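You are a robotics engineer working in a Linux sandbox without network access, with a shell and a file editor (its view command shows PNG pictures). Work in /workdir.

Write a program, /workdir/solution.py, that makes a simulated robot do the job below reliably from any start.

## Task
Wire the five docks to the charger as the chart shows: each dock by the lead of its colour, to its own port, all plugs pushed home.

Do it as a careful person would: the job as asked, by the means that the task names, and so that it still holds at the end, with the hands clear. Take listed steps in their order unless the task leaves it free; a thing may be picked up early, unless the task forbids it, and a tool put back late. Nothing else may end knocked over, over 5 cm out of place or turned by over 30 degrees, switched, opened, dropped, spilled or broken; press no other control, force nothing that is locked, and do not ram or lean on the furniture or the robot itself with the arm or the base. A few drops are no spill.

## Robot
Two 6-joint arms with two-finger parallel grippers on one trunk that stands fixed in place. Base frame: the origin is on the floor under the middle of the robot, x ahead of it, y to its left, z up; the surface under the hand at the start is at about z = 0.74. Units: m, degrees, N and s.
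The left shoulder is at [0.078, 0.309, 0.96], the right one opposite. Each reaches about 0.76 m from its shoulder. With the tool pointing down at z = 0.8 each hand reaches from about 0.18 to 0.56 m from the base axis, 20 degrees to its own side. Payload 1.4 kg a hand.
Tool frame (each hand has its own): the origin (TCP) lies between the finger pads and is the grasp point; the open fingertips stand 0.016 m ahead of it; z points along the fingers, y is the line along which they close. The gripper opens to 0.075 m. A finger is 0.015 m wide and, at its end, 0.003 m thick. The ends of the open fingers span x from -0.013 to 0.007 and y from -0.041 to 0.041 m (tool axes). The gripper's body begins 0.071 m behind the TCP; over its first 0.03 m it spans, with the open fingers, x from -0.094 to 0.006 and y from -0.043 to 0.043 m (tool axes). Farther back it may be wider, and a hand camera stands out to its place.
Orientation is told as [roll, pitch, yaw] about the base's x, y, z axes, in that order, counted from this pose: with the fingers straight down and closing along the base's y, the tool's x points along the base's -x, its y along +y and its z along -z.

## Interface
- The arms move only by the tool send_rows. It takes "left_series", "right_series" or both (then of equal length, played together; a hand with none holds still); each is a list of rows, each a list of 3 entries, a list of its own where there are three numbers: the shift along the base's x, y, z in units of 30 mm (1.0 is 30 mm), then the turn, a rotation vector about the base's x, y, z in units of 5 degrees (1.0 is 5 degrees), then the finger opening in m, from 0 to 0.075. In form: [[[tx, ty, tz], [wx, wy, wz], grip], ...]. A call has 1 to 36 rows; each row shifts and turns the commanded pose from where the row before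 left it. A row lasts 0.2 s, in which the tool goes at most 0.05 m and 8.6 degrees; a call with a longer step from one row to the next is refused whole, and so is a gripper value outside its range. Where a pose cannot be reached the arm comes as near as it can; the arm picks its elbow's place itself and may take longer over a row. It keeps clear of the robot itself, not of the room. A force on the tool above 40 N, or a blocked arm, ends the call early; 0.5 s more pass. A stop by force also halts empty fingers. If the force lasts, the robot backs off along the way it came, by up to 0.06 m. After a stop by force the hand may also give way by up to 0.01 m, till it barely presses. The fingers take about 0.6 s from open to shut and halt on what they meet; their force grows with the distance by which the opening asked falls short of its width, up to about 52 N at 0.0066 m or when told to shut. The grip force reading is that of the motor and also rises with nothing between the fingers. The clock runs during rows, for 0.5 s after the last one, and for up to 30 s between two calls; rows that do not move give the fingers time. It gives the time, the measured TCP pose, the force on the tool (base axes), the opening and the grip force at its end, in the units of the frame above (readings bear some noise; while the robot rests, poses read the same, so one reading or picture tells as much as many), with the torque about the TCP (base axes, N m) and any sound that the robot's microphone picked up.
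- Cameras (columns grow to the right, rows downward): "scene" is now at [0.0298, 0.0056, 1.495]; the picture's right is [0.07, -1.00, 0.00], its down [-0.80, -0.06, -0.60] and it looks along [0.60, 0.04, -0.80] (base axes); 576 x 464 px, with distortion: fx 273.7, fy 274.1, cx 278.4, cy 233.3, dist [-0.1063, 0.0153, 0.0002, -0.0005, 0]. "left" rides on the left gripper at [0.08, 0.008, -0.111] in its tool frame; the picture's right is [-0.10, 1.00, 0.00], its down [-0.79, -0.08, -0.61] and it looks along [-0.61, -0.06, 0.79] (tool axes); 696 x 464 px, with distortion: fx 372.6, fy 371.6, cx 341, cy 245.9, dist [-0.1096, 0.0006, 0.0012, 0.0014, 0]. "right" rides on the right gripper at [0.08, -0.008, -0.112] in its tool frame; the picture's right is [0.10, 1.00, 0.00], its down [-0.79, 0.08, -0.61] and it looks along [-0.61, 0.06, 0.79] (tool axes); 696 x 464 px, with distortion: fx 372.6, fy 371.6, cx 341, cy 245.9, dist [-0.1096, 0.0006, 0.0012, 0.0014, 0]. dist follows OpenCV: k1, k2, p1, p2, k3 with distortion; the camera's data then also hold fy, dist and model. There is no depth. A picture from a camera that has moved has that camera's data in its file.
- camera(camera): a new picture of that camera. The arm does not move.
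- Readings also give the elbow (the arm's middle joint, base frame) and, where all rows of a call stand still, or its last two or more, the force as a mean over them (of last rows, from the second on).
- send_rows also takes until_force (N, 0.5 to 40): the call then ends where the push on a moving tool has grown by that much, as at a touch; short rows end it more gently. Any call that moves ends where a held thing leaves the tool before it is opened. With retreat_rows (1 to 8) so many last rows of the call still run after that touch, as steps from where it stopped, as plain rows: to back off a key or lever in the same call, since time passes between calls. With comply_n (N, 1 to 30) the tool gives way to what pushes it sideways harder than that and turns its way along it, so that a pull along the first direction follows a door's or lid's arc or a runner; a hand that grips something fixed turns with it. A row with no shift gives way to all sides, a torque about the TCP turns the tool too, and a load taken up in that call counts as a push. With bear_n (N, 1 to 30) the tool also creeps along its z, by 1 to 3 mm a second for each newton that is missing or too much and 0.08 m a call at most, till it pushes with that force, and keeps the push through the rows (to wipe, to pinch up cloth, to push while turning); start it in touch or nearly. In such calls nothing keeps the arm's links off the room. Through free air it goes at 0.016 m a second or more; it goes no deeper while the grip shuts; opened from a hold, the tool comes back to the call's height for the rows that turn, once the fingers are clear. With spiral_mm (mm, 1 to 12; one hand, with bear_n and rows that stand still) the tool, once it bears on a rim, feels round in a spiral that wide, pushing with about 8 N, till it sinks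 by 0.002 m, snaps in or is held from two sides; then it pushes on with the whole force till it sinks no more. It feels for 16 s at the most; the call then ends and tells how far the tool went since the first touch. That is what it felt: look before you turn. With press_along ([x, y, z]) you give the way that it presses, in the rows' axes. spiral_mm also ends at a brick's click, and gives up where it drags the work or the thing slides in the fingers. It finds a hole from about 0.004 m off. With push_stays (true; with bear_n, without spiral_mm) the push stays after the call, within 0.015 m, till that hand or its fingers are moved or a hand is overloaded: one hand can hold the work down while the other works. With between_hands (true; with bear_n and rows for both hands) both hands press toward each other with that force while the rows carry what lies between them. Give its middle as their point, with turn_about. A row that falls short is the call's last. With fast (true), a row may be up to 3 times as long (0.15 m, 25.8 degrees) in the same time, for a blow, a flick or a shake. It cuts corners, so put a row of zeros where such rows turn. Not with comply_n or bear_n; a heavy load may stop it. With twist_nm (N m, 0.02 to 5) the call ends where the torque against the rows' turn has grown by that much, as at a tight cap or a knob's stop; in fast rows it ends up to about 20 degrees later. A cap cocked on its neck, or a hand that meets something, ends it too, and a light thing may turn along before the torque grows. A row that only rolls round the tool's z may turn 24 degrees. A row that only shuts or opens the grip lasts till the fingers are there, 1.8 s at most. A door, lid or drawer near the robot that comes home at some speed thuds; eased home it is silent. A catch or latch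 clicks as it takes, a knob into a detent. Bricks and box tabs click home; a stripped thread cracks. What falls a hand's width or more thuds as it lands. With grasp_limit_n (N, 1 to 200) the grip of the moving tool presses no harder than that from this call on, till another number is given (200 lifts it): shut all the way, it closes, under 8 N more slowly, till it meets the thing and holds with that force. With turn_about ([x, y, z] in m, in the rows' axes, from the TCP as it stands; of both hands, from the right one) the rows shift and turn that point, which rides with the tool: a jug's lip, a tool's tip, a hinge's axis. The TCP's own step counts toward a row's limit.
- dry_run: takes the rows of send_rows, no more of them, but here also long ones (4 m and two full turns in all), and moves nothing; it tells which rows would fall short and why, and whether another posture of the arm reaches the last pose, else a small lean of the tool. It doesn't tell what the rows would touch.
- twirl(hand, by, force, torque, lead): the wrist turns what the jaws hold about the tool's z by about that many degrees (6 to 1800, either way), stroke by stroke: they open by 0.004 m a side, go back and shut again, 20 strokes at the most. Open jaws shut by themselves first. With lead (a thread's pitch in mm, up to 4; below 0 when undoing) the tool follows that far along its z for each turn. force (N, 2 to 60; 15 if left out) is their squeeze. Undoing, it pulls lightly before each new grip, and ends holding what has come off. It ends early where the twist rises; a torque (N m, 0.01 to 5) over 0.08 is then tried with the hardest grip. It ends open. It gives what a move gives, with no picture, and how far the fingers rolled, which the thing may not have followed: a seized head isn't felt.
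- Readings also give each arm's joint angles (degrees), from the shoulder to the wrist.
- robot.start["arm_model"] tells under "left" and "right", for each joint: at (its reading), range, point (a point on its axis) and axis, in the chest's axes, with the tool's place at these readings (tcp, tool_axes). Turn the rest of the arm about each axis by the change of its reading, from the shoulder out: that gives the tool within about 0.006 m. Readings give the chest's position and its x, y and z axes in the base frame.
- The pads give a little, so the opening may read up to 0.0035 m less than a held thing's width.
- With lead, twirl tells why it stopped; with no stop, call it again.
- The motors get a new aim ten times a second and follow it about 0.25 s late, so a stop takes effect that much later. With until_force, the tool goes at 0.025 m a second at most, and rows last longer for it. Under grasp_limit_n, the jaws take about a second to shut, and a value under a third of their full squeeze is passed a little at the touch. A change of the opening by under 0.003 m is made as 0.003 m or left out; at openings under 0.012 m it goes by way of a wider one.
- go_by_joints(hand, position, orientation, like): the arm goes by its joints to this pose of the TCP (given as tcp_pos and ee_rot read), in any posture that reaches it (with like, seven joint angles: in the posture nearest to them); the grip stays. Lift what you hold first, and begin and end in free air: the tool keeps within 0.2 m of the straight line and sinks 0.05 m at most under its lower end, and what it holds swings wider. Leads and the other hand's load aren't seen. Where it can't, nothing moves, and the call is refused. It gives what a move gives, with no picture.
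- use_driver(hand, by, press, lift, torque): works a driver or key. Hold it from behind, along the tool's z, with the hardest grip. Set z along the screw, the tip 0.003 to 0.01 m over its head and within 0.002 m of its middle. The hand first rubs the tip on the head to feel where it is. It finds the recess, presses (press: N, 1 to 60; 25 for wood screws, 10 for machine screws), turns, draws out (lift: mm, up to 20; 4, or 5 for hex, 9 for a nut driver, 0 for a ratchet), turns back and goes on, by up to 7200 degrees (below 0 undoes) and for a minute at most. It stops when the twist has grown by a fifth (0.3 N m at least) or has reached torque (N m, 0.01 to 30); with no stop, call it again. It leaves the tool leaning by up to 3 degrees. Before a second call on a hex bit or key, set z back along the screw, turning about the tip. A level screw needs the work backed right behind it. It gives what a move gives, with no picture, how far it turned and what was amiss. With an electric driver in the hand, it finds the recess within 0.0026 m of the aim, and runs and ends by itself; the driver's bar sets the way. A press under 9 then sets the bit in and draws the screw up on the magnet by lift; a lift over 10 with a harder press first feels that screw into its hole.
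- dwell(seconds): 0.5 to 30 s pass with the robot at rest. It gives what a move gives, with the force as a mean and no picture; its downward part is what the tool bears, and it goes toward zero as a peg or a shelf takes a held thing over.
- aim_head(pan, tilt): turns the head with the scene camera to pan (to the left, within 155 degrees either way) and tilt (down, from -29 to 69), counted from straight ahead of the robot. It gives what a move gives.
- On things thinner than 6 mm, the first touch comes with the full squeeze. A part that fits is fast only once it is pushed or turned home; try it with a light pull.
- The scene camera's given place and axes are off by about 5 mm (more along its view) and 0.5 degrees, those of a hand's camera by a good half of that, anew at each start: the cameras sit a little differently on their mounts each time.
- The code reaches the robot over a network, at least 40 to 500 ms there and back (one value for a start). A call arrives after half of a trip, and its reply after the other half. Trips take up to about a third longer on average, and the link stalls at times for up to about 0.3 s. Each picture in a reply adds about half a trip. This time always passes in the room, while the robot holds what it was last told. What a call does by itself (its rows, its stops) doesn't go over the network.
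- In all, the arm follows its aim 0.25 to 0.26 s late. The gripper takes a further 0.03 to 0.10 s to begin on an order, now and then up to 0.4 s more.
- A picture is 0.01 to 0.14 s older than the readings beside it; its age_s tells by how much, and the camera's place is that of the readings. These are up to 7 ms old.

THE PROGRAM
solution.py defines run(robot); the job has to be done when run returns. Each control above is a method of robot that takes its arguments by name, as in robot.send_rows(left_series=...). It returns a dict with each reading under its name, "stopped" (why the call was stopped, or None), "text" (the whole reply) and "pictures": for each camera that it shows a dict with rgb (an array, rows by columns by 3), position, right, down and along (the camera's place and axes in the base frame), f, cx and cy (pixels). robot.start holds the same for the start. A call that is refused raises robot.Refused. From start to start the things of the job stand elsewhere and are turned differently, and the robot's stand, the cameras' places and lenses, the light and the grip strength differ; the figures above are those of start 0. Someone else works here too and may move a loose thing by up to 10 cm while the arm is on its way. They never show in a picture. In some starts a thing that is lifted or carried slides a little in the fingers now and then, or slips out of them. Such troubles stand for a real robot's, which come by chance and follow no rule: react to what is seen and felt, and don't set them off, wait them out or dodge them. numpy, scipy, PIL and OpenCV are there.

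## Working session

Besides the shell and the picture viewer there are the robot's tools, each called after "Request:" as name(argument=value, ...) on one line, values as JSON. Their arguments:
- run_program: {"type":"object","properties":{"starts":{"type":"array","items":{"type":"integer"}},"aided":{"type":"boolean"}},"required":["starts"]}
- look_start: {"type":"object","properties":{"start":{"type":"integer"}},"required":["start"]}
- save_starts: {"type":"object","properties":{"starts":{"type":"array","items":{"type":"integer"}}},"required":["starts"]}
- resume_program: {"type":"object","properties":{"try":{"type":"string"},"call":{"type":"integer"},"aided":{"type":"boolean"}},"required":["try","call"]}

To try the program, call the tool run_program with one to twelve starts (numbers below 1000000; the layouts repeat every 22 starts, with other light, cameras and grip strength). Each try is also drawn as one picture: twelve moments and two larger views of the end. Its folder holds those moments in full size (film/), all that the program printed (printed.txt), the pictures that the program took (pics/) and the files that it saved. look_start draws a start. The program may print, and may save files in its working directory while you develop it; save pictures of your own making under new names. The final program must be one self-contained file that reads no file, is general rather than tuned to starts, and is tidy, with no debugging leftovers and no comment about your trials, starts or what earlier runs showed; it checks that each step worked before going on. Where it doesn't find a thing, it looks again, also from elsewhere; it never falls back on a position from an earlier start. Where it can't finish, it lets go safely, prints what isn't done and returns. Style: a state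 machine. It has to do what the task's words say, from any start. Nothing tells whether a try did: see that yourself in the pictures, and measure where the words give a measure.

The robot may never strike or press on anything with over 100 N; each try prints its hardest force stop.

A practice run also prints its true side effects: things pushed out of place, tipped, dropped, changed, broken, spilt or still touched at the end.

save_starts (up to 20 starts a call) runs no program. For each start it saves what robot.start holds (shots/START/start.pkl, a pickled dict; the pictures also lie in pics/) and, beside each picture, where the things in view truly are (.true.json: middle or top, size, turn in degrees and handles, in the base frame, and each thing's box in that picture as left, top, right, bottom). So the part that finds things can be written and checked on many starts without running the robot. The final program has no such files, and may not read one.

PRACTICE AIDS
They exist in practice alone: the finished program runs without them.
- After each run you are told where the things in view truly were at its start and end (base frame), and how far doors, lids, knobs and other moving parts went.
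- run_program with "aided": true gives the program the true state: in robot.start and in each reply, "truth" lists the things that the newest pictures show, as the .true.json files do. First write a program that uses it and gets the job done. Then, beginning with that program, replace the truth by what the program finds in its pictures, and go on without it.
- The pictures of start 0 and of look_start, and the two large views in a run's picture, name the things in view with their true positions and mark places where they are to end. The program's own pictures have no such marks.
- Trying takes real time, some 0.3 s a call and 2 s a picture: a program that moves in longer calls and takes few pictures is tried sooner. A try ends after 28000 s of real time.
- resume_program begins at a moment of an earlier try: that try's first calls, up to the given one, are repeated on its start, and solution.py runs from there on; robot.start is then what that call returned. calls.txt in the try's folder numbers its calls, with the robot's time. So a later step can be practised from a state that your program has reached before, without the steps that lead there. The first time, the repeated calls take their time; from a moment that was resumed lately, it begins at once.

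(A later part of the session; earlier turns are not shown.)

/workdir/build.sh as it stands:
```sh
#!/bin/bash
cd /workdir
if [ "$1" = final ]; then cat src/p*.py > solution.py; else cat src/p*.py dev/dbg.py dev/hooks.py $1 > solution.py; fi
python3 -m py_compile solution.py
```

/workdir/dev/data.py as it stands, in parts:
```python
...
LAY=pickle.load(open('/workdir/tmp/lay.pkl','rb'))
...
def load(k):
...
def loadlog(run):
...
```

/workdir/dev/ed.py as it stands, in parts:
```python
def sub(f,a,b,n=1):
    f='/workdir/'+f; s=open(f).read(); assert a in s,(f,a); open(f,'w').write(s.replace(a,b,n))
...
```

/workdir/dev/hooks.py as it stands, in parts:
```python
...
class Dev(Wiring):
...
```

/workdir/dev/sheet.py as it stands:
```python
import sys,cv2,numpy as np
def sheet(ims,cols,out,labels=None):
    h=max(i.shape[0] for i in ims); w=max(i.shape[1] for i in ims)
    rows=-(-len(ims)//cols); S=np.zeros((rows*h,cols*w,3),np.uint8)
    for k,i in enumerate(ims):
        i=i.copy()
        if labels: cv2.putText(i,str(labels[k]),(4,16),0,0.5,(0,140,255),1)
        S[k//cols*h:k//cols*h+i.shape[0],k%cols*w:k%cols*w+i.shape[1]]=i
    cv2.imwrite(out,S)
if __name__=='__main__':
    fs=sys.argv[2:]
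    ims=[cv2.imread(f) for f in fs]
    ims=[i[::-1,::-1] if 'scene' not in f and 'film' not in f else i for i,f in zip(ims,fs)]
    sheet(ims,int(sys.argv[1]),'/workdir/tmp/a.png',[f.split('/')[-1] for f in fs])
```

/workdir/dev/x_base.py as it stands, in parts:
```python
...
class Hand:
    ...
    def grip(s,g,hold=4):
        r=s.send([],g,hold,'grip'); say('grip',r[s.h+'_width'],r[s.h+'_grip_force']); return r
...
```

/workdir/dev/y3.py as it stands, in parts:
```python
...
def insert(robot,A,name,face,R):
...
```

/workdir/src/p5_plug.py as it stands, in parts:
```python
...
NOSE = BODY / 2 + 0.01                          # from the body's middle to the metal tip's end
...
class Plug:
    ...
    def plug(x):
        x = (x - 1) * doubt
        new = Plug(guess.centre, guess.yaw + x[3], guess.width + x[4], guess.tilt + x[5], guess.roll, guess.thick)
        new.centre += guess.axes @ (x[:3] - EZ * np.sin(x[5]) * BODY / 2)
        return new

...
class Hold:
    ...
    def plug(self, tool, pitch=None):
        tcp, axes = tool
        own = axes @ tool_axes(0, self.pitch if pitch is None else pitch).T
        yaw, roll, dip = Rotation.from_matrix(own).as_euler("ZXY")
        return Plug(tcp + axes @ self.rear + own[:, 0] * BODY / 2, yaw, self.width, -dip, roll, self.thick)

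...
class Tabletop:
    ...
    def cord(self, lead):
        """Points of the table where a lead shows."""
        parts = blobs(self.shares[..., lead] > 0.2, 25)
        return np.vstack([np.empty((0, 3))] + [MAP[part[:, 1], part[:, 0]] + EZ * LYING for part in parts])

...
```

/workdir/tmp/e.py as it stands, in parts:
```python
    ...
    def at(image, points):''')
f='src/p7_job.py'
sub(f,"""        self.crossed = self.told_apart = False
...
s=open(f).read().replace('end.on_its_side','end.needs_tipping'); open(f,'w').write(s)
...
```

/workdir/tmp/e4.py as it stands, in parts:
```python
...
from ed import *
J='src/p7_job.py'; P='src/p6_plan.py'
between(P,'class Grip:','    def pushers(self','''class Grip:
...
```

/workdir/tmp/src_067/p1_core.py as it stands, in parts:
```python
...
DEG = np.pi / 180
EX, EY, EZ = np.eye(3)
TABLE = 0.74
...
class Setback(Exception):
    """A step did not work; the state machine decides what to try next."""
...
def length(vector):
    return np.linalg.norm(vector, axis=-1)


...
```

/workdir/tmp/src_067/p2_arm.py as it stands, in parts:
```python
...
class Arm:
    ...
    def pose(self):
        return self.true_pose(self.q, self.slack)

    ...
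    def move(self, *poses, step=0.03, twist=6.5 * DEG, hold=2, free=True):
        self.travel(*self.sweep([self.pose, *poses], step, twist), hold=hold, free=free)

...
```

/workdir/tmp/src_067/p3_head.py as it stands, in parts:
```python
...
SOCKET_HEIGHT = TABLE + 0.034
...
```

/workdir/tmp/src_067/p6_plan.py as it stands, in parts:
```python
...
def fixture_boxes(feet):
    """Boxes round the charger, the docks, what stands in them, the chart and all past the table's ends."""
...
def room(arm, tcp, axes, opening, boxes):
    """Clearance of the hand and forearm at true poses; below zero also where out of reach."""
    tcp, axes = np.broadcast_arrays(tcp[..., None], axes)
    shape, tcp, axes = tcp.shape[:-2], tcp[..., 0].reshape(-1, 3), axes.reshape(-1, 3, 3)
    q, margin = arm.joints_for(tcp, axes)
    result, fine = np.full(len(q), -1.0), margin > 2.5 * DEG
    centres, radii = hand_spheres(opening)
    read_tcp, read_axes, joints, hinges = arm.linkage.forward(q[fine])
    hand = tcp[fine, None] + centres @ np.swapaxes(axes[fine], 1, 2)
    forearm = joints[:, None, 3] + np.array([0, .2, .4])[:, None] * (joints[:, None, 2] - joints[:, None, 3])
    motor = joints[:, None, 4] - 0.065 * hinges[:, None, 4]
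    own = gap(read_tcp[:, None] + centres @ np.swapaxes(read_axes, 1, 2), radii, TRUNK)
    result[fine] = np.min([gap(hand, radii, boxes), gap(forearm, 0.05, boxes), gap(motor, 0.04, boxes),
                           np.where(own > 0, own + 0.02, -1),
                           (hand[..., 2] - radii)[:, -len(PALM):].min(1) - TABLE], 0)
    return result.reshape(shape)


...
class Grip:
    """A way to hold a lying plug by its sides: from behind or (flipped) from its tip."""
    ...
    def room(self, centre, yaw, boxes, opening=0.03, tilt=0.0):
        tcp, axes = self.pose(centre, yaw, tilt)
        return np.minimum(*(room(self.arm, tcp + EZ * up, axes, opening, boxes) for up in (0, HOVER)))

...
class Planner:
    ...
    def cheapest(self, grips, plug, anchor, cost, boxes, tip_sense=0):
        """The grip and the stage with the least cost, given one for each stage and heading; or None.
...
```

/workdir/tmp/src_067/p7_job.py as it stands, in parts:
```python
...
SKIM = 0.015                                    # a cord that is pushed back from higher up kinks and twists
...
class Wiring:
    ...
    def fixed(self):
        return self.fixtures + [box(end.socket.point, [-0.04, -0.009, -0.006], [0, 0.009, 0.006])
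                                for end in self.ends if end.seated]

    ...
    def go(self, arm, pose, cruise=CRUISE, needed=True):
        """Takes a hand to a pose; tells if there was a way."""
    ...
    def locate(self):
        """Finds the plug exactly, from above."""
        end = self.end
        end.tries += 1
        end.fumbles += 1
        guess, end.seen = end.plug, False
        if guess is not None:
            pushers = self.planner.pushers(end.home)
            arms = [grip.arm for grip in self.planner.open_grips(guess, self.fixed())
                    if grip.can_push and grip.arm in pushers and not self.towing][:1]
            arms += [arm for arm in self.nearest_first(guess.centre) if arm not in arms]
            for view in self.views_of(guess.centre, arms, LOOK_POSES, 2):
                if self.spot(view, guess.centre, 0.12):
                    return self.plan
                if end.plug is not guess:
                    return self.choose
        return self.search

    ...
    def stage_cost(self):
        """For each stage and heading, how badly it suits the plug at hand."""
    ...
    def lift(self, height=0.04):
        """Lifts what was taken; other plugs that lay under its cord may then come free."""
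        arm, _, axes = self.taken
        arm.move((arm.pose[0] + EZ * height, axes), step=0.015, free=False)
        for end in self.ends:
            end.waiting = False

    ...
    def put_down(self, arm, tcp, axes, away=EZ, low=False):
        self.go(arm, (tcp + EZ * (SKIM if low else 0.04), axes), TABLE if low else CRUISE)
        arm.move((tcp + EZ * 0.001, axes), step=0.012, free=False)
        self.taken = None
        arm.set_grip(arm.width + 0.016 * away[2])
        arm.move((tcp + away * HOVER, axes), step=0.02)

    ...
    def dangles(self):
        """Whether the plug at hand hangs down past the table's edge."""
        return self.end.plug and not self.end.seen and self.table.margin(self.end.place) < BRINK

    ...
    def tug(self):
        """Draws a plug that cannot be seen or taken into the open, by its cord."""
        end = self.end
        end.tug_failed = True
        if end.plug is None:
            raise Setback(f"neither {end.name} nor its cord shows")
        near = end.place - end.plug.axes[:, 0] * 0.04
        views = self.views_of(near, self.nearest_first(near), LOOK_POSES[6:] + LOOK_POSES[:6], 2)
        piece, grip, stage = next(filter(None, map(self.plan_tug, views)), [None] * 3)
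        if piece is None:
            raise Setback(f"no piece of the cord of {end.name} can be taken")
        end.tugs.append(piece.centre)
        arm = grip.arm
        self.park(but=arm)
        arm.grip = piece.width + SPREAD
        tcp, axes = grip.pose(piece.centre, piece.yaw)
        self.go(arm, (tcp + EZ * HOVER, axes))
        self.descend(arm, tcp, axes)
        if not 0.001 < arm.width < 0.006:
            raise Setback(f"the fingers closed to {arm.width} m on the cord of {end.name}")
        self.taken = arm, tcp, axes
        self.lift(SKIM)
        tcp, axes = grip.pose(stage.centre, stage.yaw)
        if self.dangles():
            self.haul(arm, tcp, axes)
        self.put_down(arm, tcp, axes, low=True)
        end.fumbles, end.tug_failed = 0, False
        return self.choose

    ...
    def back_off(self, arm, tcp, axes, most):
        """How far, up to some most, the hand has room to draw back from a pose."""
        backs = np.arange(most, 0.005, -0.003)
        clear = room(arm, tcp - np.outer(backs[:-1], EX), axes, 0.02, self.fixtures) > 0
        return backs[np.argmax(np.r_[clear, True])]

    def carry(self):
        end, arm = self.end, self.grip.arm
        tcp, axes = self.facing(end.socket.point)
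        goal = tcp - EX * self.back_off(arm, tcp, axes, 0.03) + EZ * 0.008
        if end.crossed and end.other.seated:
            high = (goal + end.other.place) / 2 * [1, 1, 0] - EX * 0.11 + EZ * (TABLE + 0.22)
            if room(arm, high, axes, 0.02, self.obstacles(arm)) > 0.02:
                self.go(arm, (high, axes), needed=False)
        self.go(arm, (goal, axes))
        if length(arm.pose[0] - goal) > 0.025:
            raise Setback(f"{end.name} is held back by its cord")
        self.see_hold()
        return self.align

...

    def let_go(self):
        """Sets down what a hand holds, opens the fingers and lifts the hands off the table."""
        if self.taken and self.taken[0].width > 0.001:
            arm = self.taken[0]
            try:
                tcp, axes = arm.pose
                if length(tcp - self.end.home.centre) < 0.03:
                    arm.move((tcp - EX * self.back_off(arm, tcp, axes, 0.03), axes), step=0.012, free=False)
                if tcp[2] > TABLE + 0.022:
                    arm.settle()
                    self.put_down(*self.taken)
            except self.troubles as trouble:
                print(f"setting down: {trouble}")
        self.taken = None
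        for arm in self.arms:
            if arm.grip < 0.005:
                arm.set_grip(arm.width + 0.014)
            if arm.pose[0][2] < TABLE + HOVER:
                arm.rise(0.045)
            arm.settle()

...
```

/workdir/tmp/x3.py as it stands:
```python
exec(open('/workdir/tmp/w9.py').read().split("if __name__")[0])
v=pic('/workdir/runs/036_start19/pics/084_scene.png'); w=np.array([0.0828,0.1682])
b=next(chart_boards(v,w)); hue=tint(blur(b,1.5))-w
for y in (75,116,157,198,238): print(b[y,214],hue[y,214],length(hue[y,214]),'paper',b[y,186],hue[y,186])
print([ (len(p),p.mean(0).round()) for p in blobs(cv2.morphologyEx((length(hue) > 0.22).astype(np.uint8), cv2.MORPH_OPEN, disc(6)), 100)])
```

View /workdir/tmp/a.png

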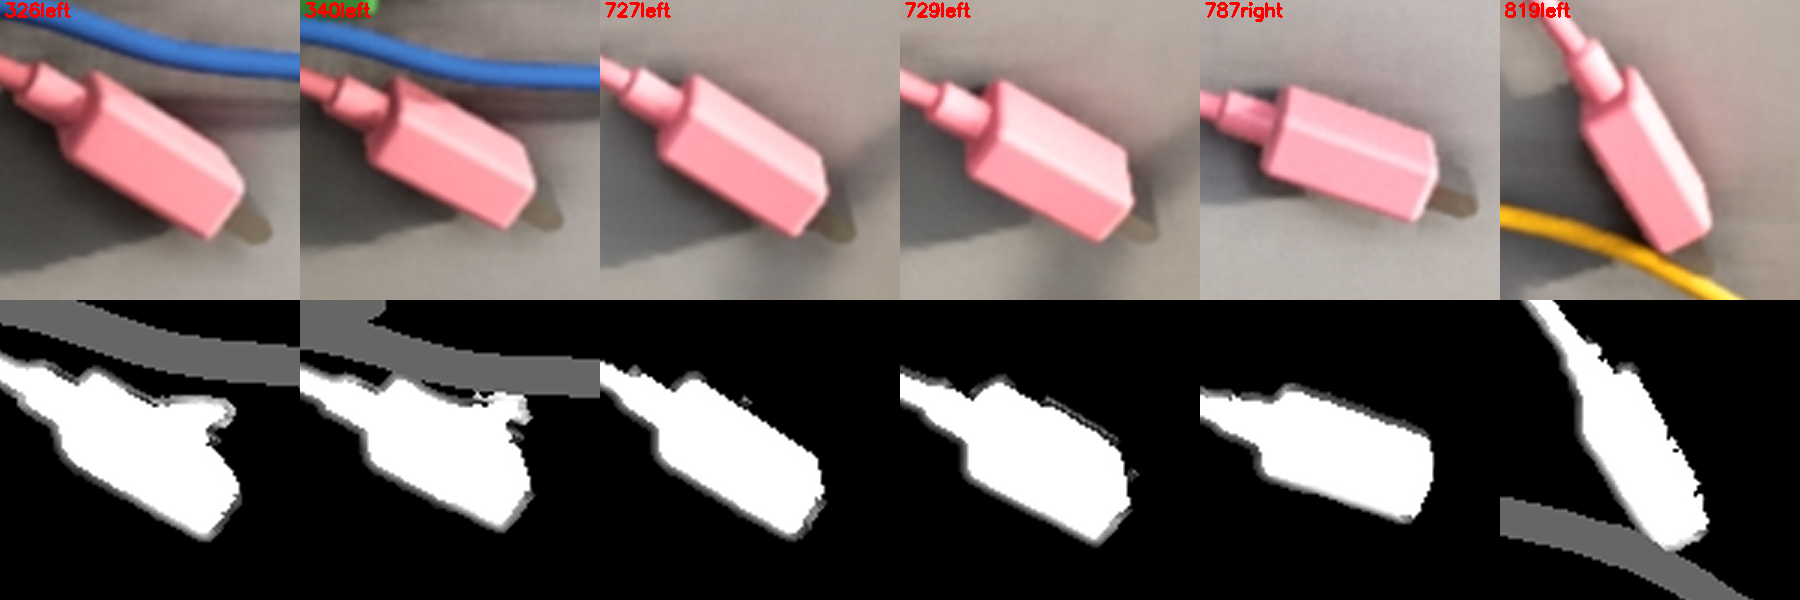

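```bash
cd /workdir && grep -n -A12 "carry #11[0-9]" runs/067_start427/say.txt | cut -c1-260 | head -24; cat > tmp/bo.py <<'E'
import sys; sys.path.insert(0,'/workdir/dev')
from data import *
D=loadlog('067_start427')
S=np.array([s['point'] for s in D['sockets']]); print(S[:5])
feet=np.vstack([S[:5],S[7]])-EZ*(SOCKET_HEIGHT-TABLE); fx=fixture_boxes(feet)
for k in (0,1,3,4):
    arm=D['arms']['left' if k<2 else 'right']
    for pitch in (38,43,48):
        tcp,axes=Grip(arm,pitch*DEG).pose(S[k]-EX*NOSE,0)
        backs=np.arange(0,0.07,0.002)
        r=room(arm,tcp-np.outer(backs,EX),axes,0.02,fx)
        ups=np.arange(0,0.12,0.02)
        print(k,pitch,'max back',backs[np.argmax(np.r_[r<=0,True])-1].round(3),'up',room(arm,tcp-EX*0.015+np.outer(ups,EZ),axes,0.02,fx).round(3))
print({k:np.round(v,2) if not isinstance(v,dict) else v for k,v in list(LAY.items())[:22]} if isinstance(LAY,dict) and np.size(list(LAY.values())[0])<5 and not isinstance(list(LAY.values())[0],dict) else type(LAY))
E
python3 tmp/bo.py | cut -c1-700
```

```text
46:-- carry #115 t=251 Ys
47-STOP stopped in row 12 (right hand): the force on the tool passed its limit at 60 N (the readings are from after the stop) (hand on the robot's body); the commanded pose is now the measured one
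48-!! SETBACK the right arm stopped: stopped in row 12 (right hand): the force on the tool passed its limit at 60 N (the readings are from after the stop) (hand on the robot's body); the commanded pose is now the measured one
49--- recover #116 t=254 Ys
50-HEARD thud, thud
51-HEARD thud, thud, thud
52--- choose #121 t=265 Ys
53--- locate #123 t=269 Ys
54-    notseen near [ 0.36 -0.24] true [0.112, -0.276, 0.015]
55-    notseen near [ 0.36 -0.24] true [0.112, -0.276, 0.015]
56--- search #127 t=277 Ys
57--- tug #127 t=277 Ys
58-!! SETBACK no piece of the cord of the yellow lead's dock plug can be taken
[[ 0.3846  0.4307  0.7741]
 [ 0.3841  0.3402  0.7739]
 [ 0.4635 -0.1998  0.7739]
 [ 0.3848 -0.3397  0.7741]
 [ 0.3853 -0.4298  0.7741]]
0 38 max back 0.028 up [0.032 0.034 0.035 0.042 0.042 0.043]
0 43 max back 0.024 up [0.03  0.03  0.03  0.035 0.049 0.051]
0 48 max back 0.022 up [0.027 0.027 0.028 0.029 0.038 0.054]
1 38 max back 0.028 up [0.032 0.034 0.035 0.042 0.042 0.043]
1 43 max back 0.024 up [0.03  0.03  0.03  0.036 0.049 0.051]
1 48 max back 0.02 up [0.027 0.027 0.028 0.029 0.038 0.054]
3 38 max back 0.028 up [0.032 0.034 0.037 0.042 0.042 0.043]
3 43 max back 0.026 up [0.031 0.031 0.032 0.037 0.049 0.051]
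3 48 max back 0.022 up [0.028 0.029 0.029 0.03  0.039 0.054]
4 38 max back 0.03 up [0.032 0.034 0.037 0.042 0.042 0.043]
4 43 max back 0.026 up [0.031 0.032 0.032 0.037 0.049 0.051]
4 48 max back 0.022 up [0.029 0.029 0.029 0.03  0.039 0.054]
<class 'dict'>
```

```bash
cd /workdir && python3 - <<'E'
import sys; sys.path.insert(0,'dev')
from ed import *
f='src/p7_job.py'
sub(f,'''        clear = room(arm, tcp - np.outer(backs[:-1], EX), axes, 0.02, self.fixtures) > 0
''','''        clear = room(arm, tcp - np.outer(backs[:-1] + 0.005, EX), axes, 0.02, self.fixtures) > 0
''')
sub(f,'''        goal = tcp - EX * self.back_off(arm, tcp, axes, 0.03) + EZ * 0.008
''','''        back = self.back_off(arm, tcp, axes, 0.043)
        goal = tcp - EX * 0.7 * back + EZ * 0.008
''')
sub(f,'''        self.go(arm, (goal, axes))
        if length(arm.pose[0] - goal) > 0.025:
''','''        if back < 0.035 and self.go(arm, (goal + EZ * 0.07, axes), needed=False):
            arm.move((goal, axes), step=0.012)  # a narrow gap between the socket and the robot's own base
        else:
            self.go(arm, (goal, axes))
        if length(arm.pose[0] - goal) > 0.025:
''')
sub(f,'''        self.taken = arm, tcp, axes
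        self.lift(SKIM)
''','''        self.hold, self.taken = None, (arm, tcp, axes)
        self.lift(SKIM)
''')
sub(f,'''    def let_go(self):
''','''    def resting_pose(self):
        """Where to set down what a hand holds: a plug nearby, since a cord that is pushed back shoves others."""
        end, (arm, tcp, axes) = self.end, self.taken
        if self.hold:
            end.plug = self.hold.plug(arm.pose)
            choice = self.planner.cheapest([self.grip], end.plug, end.other.place, self.stage_cost(), self.fixed())
            if choice:
                end.plug = choice[1]
                return self.grip.pose(end.plug.centre, end.plug.yaw)
        return tcp, axes

    def let_go(self):
''')
sub(f,"self.put_down(*self.taken)","self.put_down(arm, *self.resting_pose())")
sub(f,'''        end = self.end
        if end.fumbles % 2 and not self.dangles():
''','''        end = self.end
        end.tries += 3 * (not len(self.table.cord(end.lead)))
        if end.fumbles % 2 and not self.dangles():
''')
sub('src/p6_plan.py','own + 0.02,','own + 0.012,')
E
cat dev/resume.py dev/x3.py dev/mkcase.py dev/case.py | head -90
```

```text
def restore(robot,run,n):
    """a Wiring as it stood at call n of a run"""
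    D=pickle.load(open(f'/workdir/runs/{run}/log.pkl','rb')); now=robot.start
    R=Rec(robot); R.start=D['start']; R.n=n; w=Dev(R)
    for a in w.arms:
        a.model=D['models'][a.side]; a.read(now); a.slack=np.zeros(6); a.command=a.q.copy(); a.adrift=True
        a.grip=0.0 if a.width<0.02 else a.width
        if 'friction' in D: a.friction.__dict__.update(D['friction'][a.side])
    w.eyes={}
    for k,e in D['eyes'].items():
        eye=Eye.__new__(Eye); eye.__dict__.update(e); w.eyes[{a.side:a for a in w.arms}.get(k,k)]=eye
    w.survey=s=Survey.__new__(Survey); s.sockets=[]
    for d in D['sockets']:
        k=Socket(d['point'],d['in_dock']); k.face=d['face']; m=k.face[58:63,k.face.shape[1]//2:].mean(0); k.round=k.in_dock and m[9:12].mean()<m[:3].mean()/2; s.sockets.append(k)
    s.docks,s.ports=s.sockets[:5],s.sockets[5:]
    h=[r for r in D['log'] if r['what']=='head'][0]['view']; s.mount=np.r_[spin_between(np.eye(3),np.eye(3))+Rotation.from_matrix(h['told'][1].T@h['axes']).as_rotvec(),(h['origin']-h['told'][0])@h['told'][1]]
    feet=np.array([k.point for k in s.sockets])-EZ*(SOCKET_HEIGHT-TABLE)
    w.fixtures=fixture_boxes(s.feet); w.planner=Planner(w.arms,w.fixtures)
    P=np.array([k.point for k in s.sockets]); c=P[7]-S0[7]; w.S=S0+np.r_[np.round(c[:2]/.05)*.05,0]
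    for dock,(name,port) in enumerate(zip('blue green pink yellow red'.split(),(1,0,3,2,4))):
        lead=dock if 'colours' in D['eyes']['head'] else list(PALETTE).index(name)
        f=End(lead,'flat',s.ports[port],f"the {name} lead's charger plug"); m=End(lead,'small',s.docks[dock],f"the {name} lead's dock plug")
        f.other,m.other=m,f; w.ends+=[f,m]
    w.by={nm(e):e for e in w.ends}; w.D=D
    return w
def in_hand(w,name,n):
    r=min((r for r in w.D['log'] if r['what']=='hold'),key=lambda r:abs(r['n']-n)); arm={a.side:a for a in w.arms}[r['view']['arm']]
    p=Plug.__new__(Plug); p.__dict__.update(r['plug']); w.end=w.by[name]; w.end.other.seated=True
    tcp,axes=r['view']['tool']; w.hold=Hold(p,(tcp,axes)); w.hold.pitch=w.hold.first_pitch=np.arccos(-(axes.T@p.axes[:,2])[2])
    w.grip=Grip(arm,PUSH_PITCH); w.rounds=0; w.taken=(arm,tcp,axes); return arm

def run(robot):
    RUN,N,NAME,SEAT=CASE
    w=restore(robot,RUN,N); w.t0=time.time()
    for a in w.arms: a.settle()
    for k in SEAT: w.by[k].seated=True
    w.head_pose=None; w.LIMIT=9999
    for name in 'choose locate search plan grasp set_aside tug carry align push release recover finish inspect reseat'.split():
        setattr(w,name,w.logged(name,getattr(w,name)))
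    state=w.choose; e=w.by[NAME]
    while state and not e.seated and e.tries<14:
        try: state=state()
        except w.troubles: state=w.recover
    pickle.dump(dict(log=LOG,models={a.side:a.model for a in w.arms},start=w.D['start'],eyes=w.D['eyes']),open('log.pkl','wb'))
# mkcase.py RUN N NAME : writes dev/case.py with the ends released before call N
import sys,re
run,n,name=sys.argv[1],int(sys.argv[2]),sys.argv[3]
seat=set()
for l in open(f'/workdir/runs/{run}/say.txt'):
    m=re.match(r'-- (\w+) #(\d+) t=\d+ (\w\w)',l)
    if m and int(m[2])>n: break
    if m and m[1]=='release': seat.add(m[3])
    if m and m[1] in('grasp','locate'): seat.discard(m[3])
open('/workdir/dev/case.py','w').write(f"CASE={run!r},{n},{name!r},{sorted(seat)}\n"); print(sorted(seat))
CASE='052_start227',165,'Rs',['Ps']
```

```bash
cd /workdir && grep -n -e "-- choose" runs/067_start427/say.txt | head -4; python3 dev/mkcase.py 067_start427 93 Ys; cat > dev/x12.py <<'E'
_align=Dev.align
def align(self):
    if not hasattr(self,'forced'):
        self.forced=True; raise Setback('forced')
    return _align(self)
Dev.align=align
E
./build.sh "dev/resume.py dev/x3.py dev/x12.py dev/case.py"; sed -n 92,96p runs/067_start427/calls.txt | cut -c1-150
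```

```text
6:-- choose #62 t=121 
30:-- choose #93 t=201 Rs
52:-- choose #121 t=265 Ys
60:-- choose #131 t=282 Ys
['Rs']
92 199.3 s send_rows
93 201.4 s send_rows
94 204.5 s send_rows
95 204.8 s camera
96 209.4 s send_rows
```

Request:
resume_program(try="067_start427", call=93, aided=true)

```text
start 427: the program ran to its end; ended at 377 s after 77 calls; force stops 0; side effects: none; picture: runs/071_start427/film.png
truly, at the start (base frame, m): blue lead middle [0.33, 0.121, 0.742]; blue flat plug middle [0.291, 0.364, 0.745], turned 8.0 degrees; blue small plug middle [0.369, -0.121, 0.745], turned -171.0 degrees; green lead middle [0.251, 0.069, 0.743]; green flat plug middle [0.246, 0.314, 0.745], turned -1.0 degrees; green small plug middle [0.218, -0.166, 0.745], turned 157.0 degrees; pink lead middle [0.383, -0.025, 0.742]; pink flat plug middle [0.379, 0.221, 0.745], turned 1.0 degrees; pink small plug middle [0.386, -0.271, 0.745], turned -179.0 degrees; yellow lead middle [0.243, -0.028, 0.742]; yellow flat plug middle [0.222, 0.215, 0.745], turned 4.0 degrees; yellow small plug middle [0.261, -0.272, 0.745], turned -180.0 degrees; red lead middle [0.319, -0.027, 0.743]; red flat plug middle [0.329, 0.219, 0.746], turned -4.0 degrees; red small plug middle [0.319, -0.272, 0.745], turned -179.0 degrees; cordless face brush middle [0.513, -0.2, 0.865], turned -90.0 degrees
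truly, at the end (base frame, m): blue lead middle [0.322, 0.119, 0.742]; blue flat plug middle [0.291, 0.364, 0.745], turned 8.0 degrees; blue small plug middle [0.369, -0.124, 0.745], turned -167.0 degrees; green lead middle [0.243, 0.068, 0.743]; green flat plug middle [0.246, 0.314, 0.745], turned -1.0 degrees; green small plug middle [0.213, -0.174, 0.745], turned 170.0 degrees; pink lead middle [0.384, -0.025, 0.742]; pink flat plug middle [0.379, 0.221, 0.745], turned 1.0 degrees; pink small plug middle [0.386, -0.271, 0.745], turned -180.0 degrees; yellow lead middle [0.251, -0.186, 0.747]; yellow flat plug middle [0.243, 0.051, 0.745], turned 2.0 degrees; yellow small plug middle [0.371, -0.34, 0.774], turned -90.0 degrees; red lead middle [0.31, -0.236, 0.749]; red flat plug middle [0.359, 0.001, 0.746], turned -19.0 degrees; red small plug middle [0.37, -0.43, 0.774], turned -91.0 degrees; cordless foot file middle [0.433, -0.34, 0.86], turned -90.0 degrees
the yellow lead's dock plug is home
```

```bash
cd /workdir && python3 dev/brief.py 071_start427; grep -A3 -e "-- carry" -e "-- recover" runs/071_start427/say.txt | cut -c1-200; python3 dev/mkcase.py 067_start464 308 Pf; grep -n -e "-- choose" runs/067_start464/say.txt | sed -n 7,12p
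```

```text
Ys #98 at [0.262 -0.272] yaw -89 w 12.4 grip right -12 flip stage [0.36 -0.24] -45 low 0.01 0.0121
Ys #110 at [0.36 -0.242] yaw -44 w 12.2 ttilt -1 grip right 43 low 0.02 0.0121 align#121 !! SETBACK forced recover#121
Ys #127 at [0.368 -0.183] yaw 21 w 11.6 h13 FLANKED grip right 15 stage [0.36 -0.18] -30 low 0.02 0.0121
Ys #139 at [0.369 -0.183] yaw 16 w 12.1 h13 FLANKED grip right 28 stage [0.405 -0.21] -30 low 0.02 0.0119
Ys #151 at [0.409 -0.212] yaw -5 w 12.5 ttilt -2 h13 grip right 43 low 0.02 0.0121 align#162 [0.1 -0.5] push *snap 
-- carry #118 t=261 Ys
    hold #121 0.08 [10.5  0.3  4.5] lp 45 tilt -3 true -2
-- align #121 t=267 Ys
!! SETBACK forced
-- recover #121 t=267 Ys
-- choose #125 t=278 Ys
-- locate #127 t=282 Ys
    at [ 0.368 -0.183] yaw 21 w 11.6 |err [ 1. -1. -1.] yaw 0 ttilt 0 h13 FLANKED
--
-- carry #159 t=349 Ys
    hold #162 0.09 [9.8 0.3 4.6] lp 46 tilt -4 true -3
-- align #162 t=355 Ys
    hold #165 0.09 [9.9 0.3 4.7] lp 46 tilt -1 true 0
['Ps', 'Rf', 'Rs', 'Yf', 'Ys']
126:-- choose #215 t=490 Rf
150:-- choose #248 t=564 Ys
174:-- choose #280 t=635 Yf
226:-- choose #356 t=789 Pf
240:-- choose #383 t=853 Pf
249:-- choose #397 t=885 Bf
```

```bash
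cd /workdir && python3 - <<'E'
import json,glob,numpy as np
out={}
for k in range(22):
    f=glob.glob(f'shots/{k}/pics/*scene*.true.json')
    if not f: continue
    T=json.load(open(f[0])); T=T if isinstance(T,list) else T.get('things',T)
    for t in (T if isinstance(T,list) else T.values()):
        if 'face brush' in str(t.get('name','')): out[k]=np.round(np.array(t.get('centre',t.get('middle')))[:2]-[0.613,-0.25],2).tolist()
print(out)
E
ls runs | grep -E '^0(5[2-9]|6[0-7])' | sed 's/.*start//' | sort -n | uniq | awk '{printf "%s(%d) ",$1,$1%22}'; ./build.sh
```

```text
{4: [-0.1, 0.0], 9: [-0.1, 0.05], 10: [0.0, -0.05], 13: [-0.05, 0.0], 17: [-0.05, 0.1], 20: [0.0, 0.1], 21: [-0.1, 0.0]}
103(15) 125(15) 220(0) 223(3) 224(4) 226(6) 227(7) 228(8) 229(9) 234(14) 235(15) 236(16) 237(17) 239(19) 242(0) 243(1) 244(2) 247(5) 249(7) 252(10) 253(11) 254(12) 255(13) 260(18) 262(20) 263(21) 300(14) 301(15) 302(16) 303(17) 304(18) 305(19) 306(20) 307(21) 308(0) 309(1) 310(2) 311(3) 419(1) 427(9) 451(11) 464(2) 466(4) 477(15) 494(10) 495(11) 498(14) 
```

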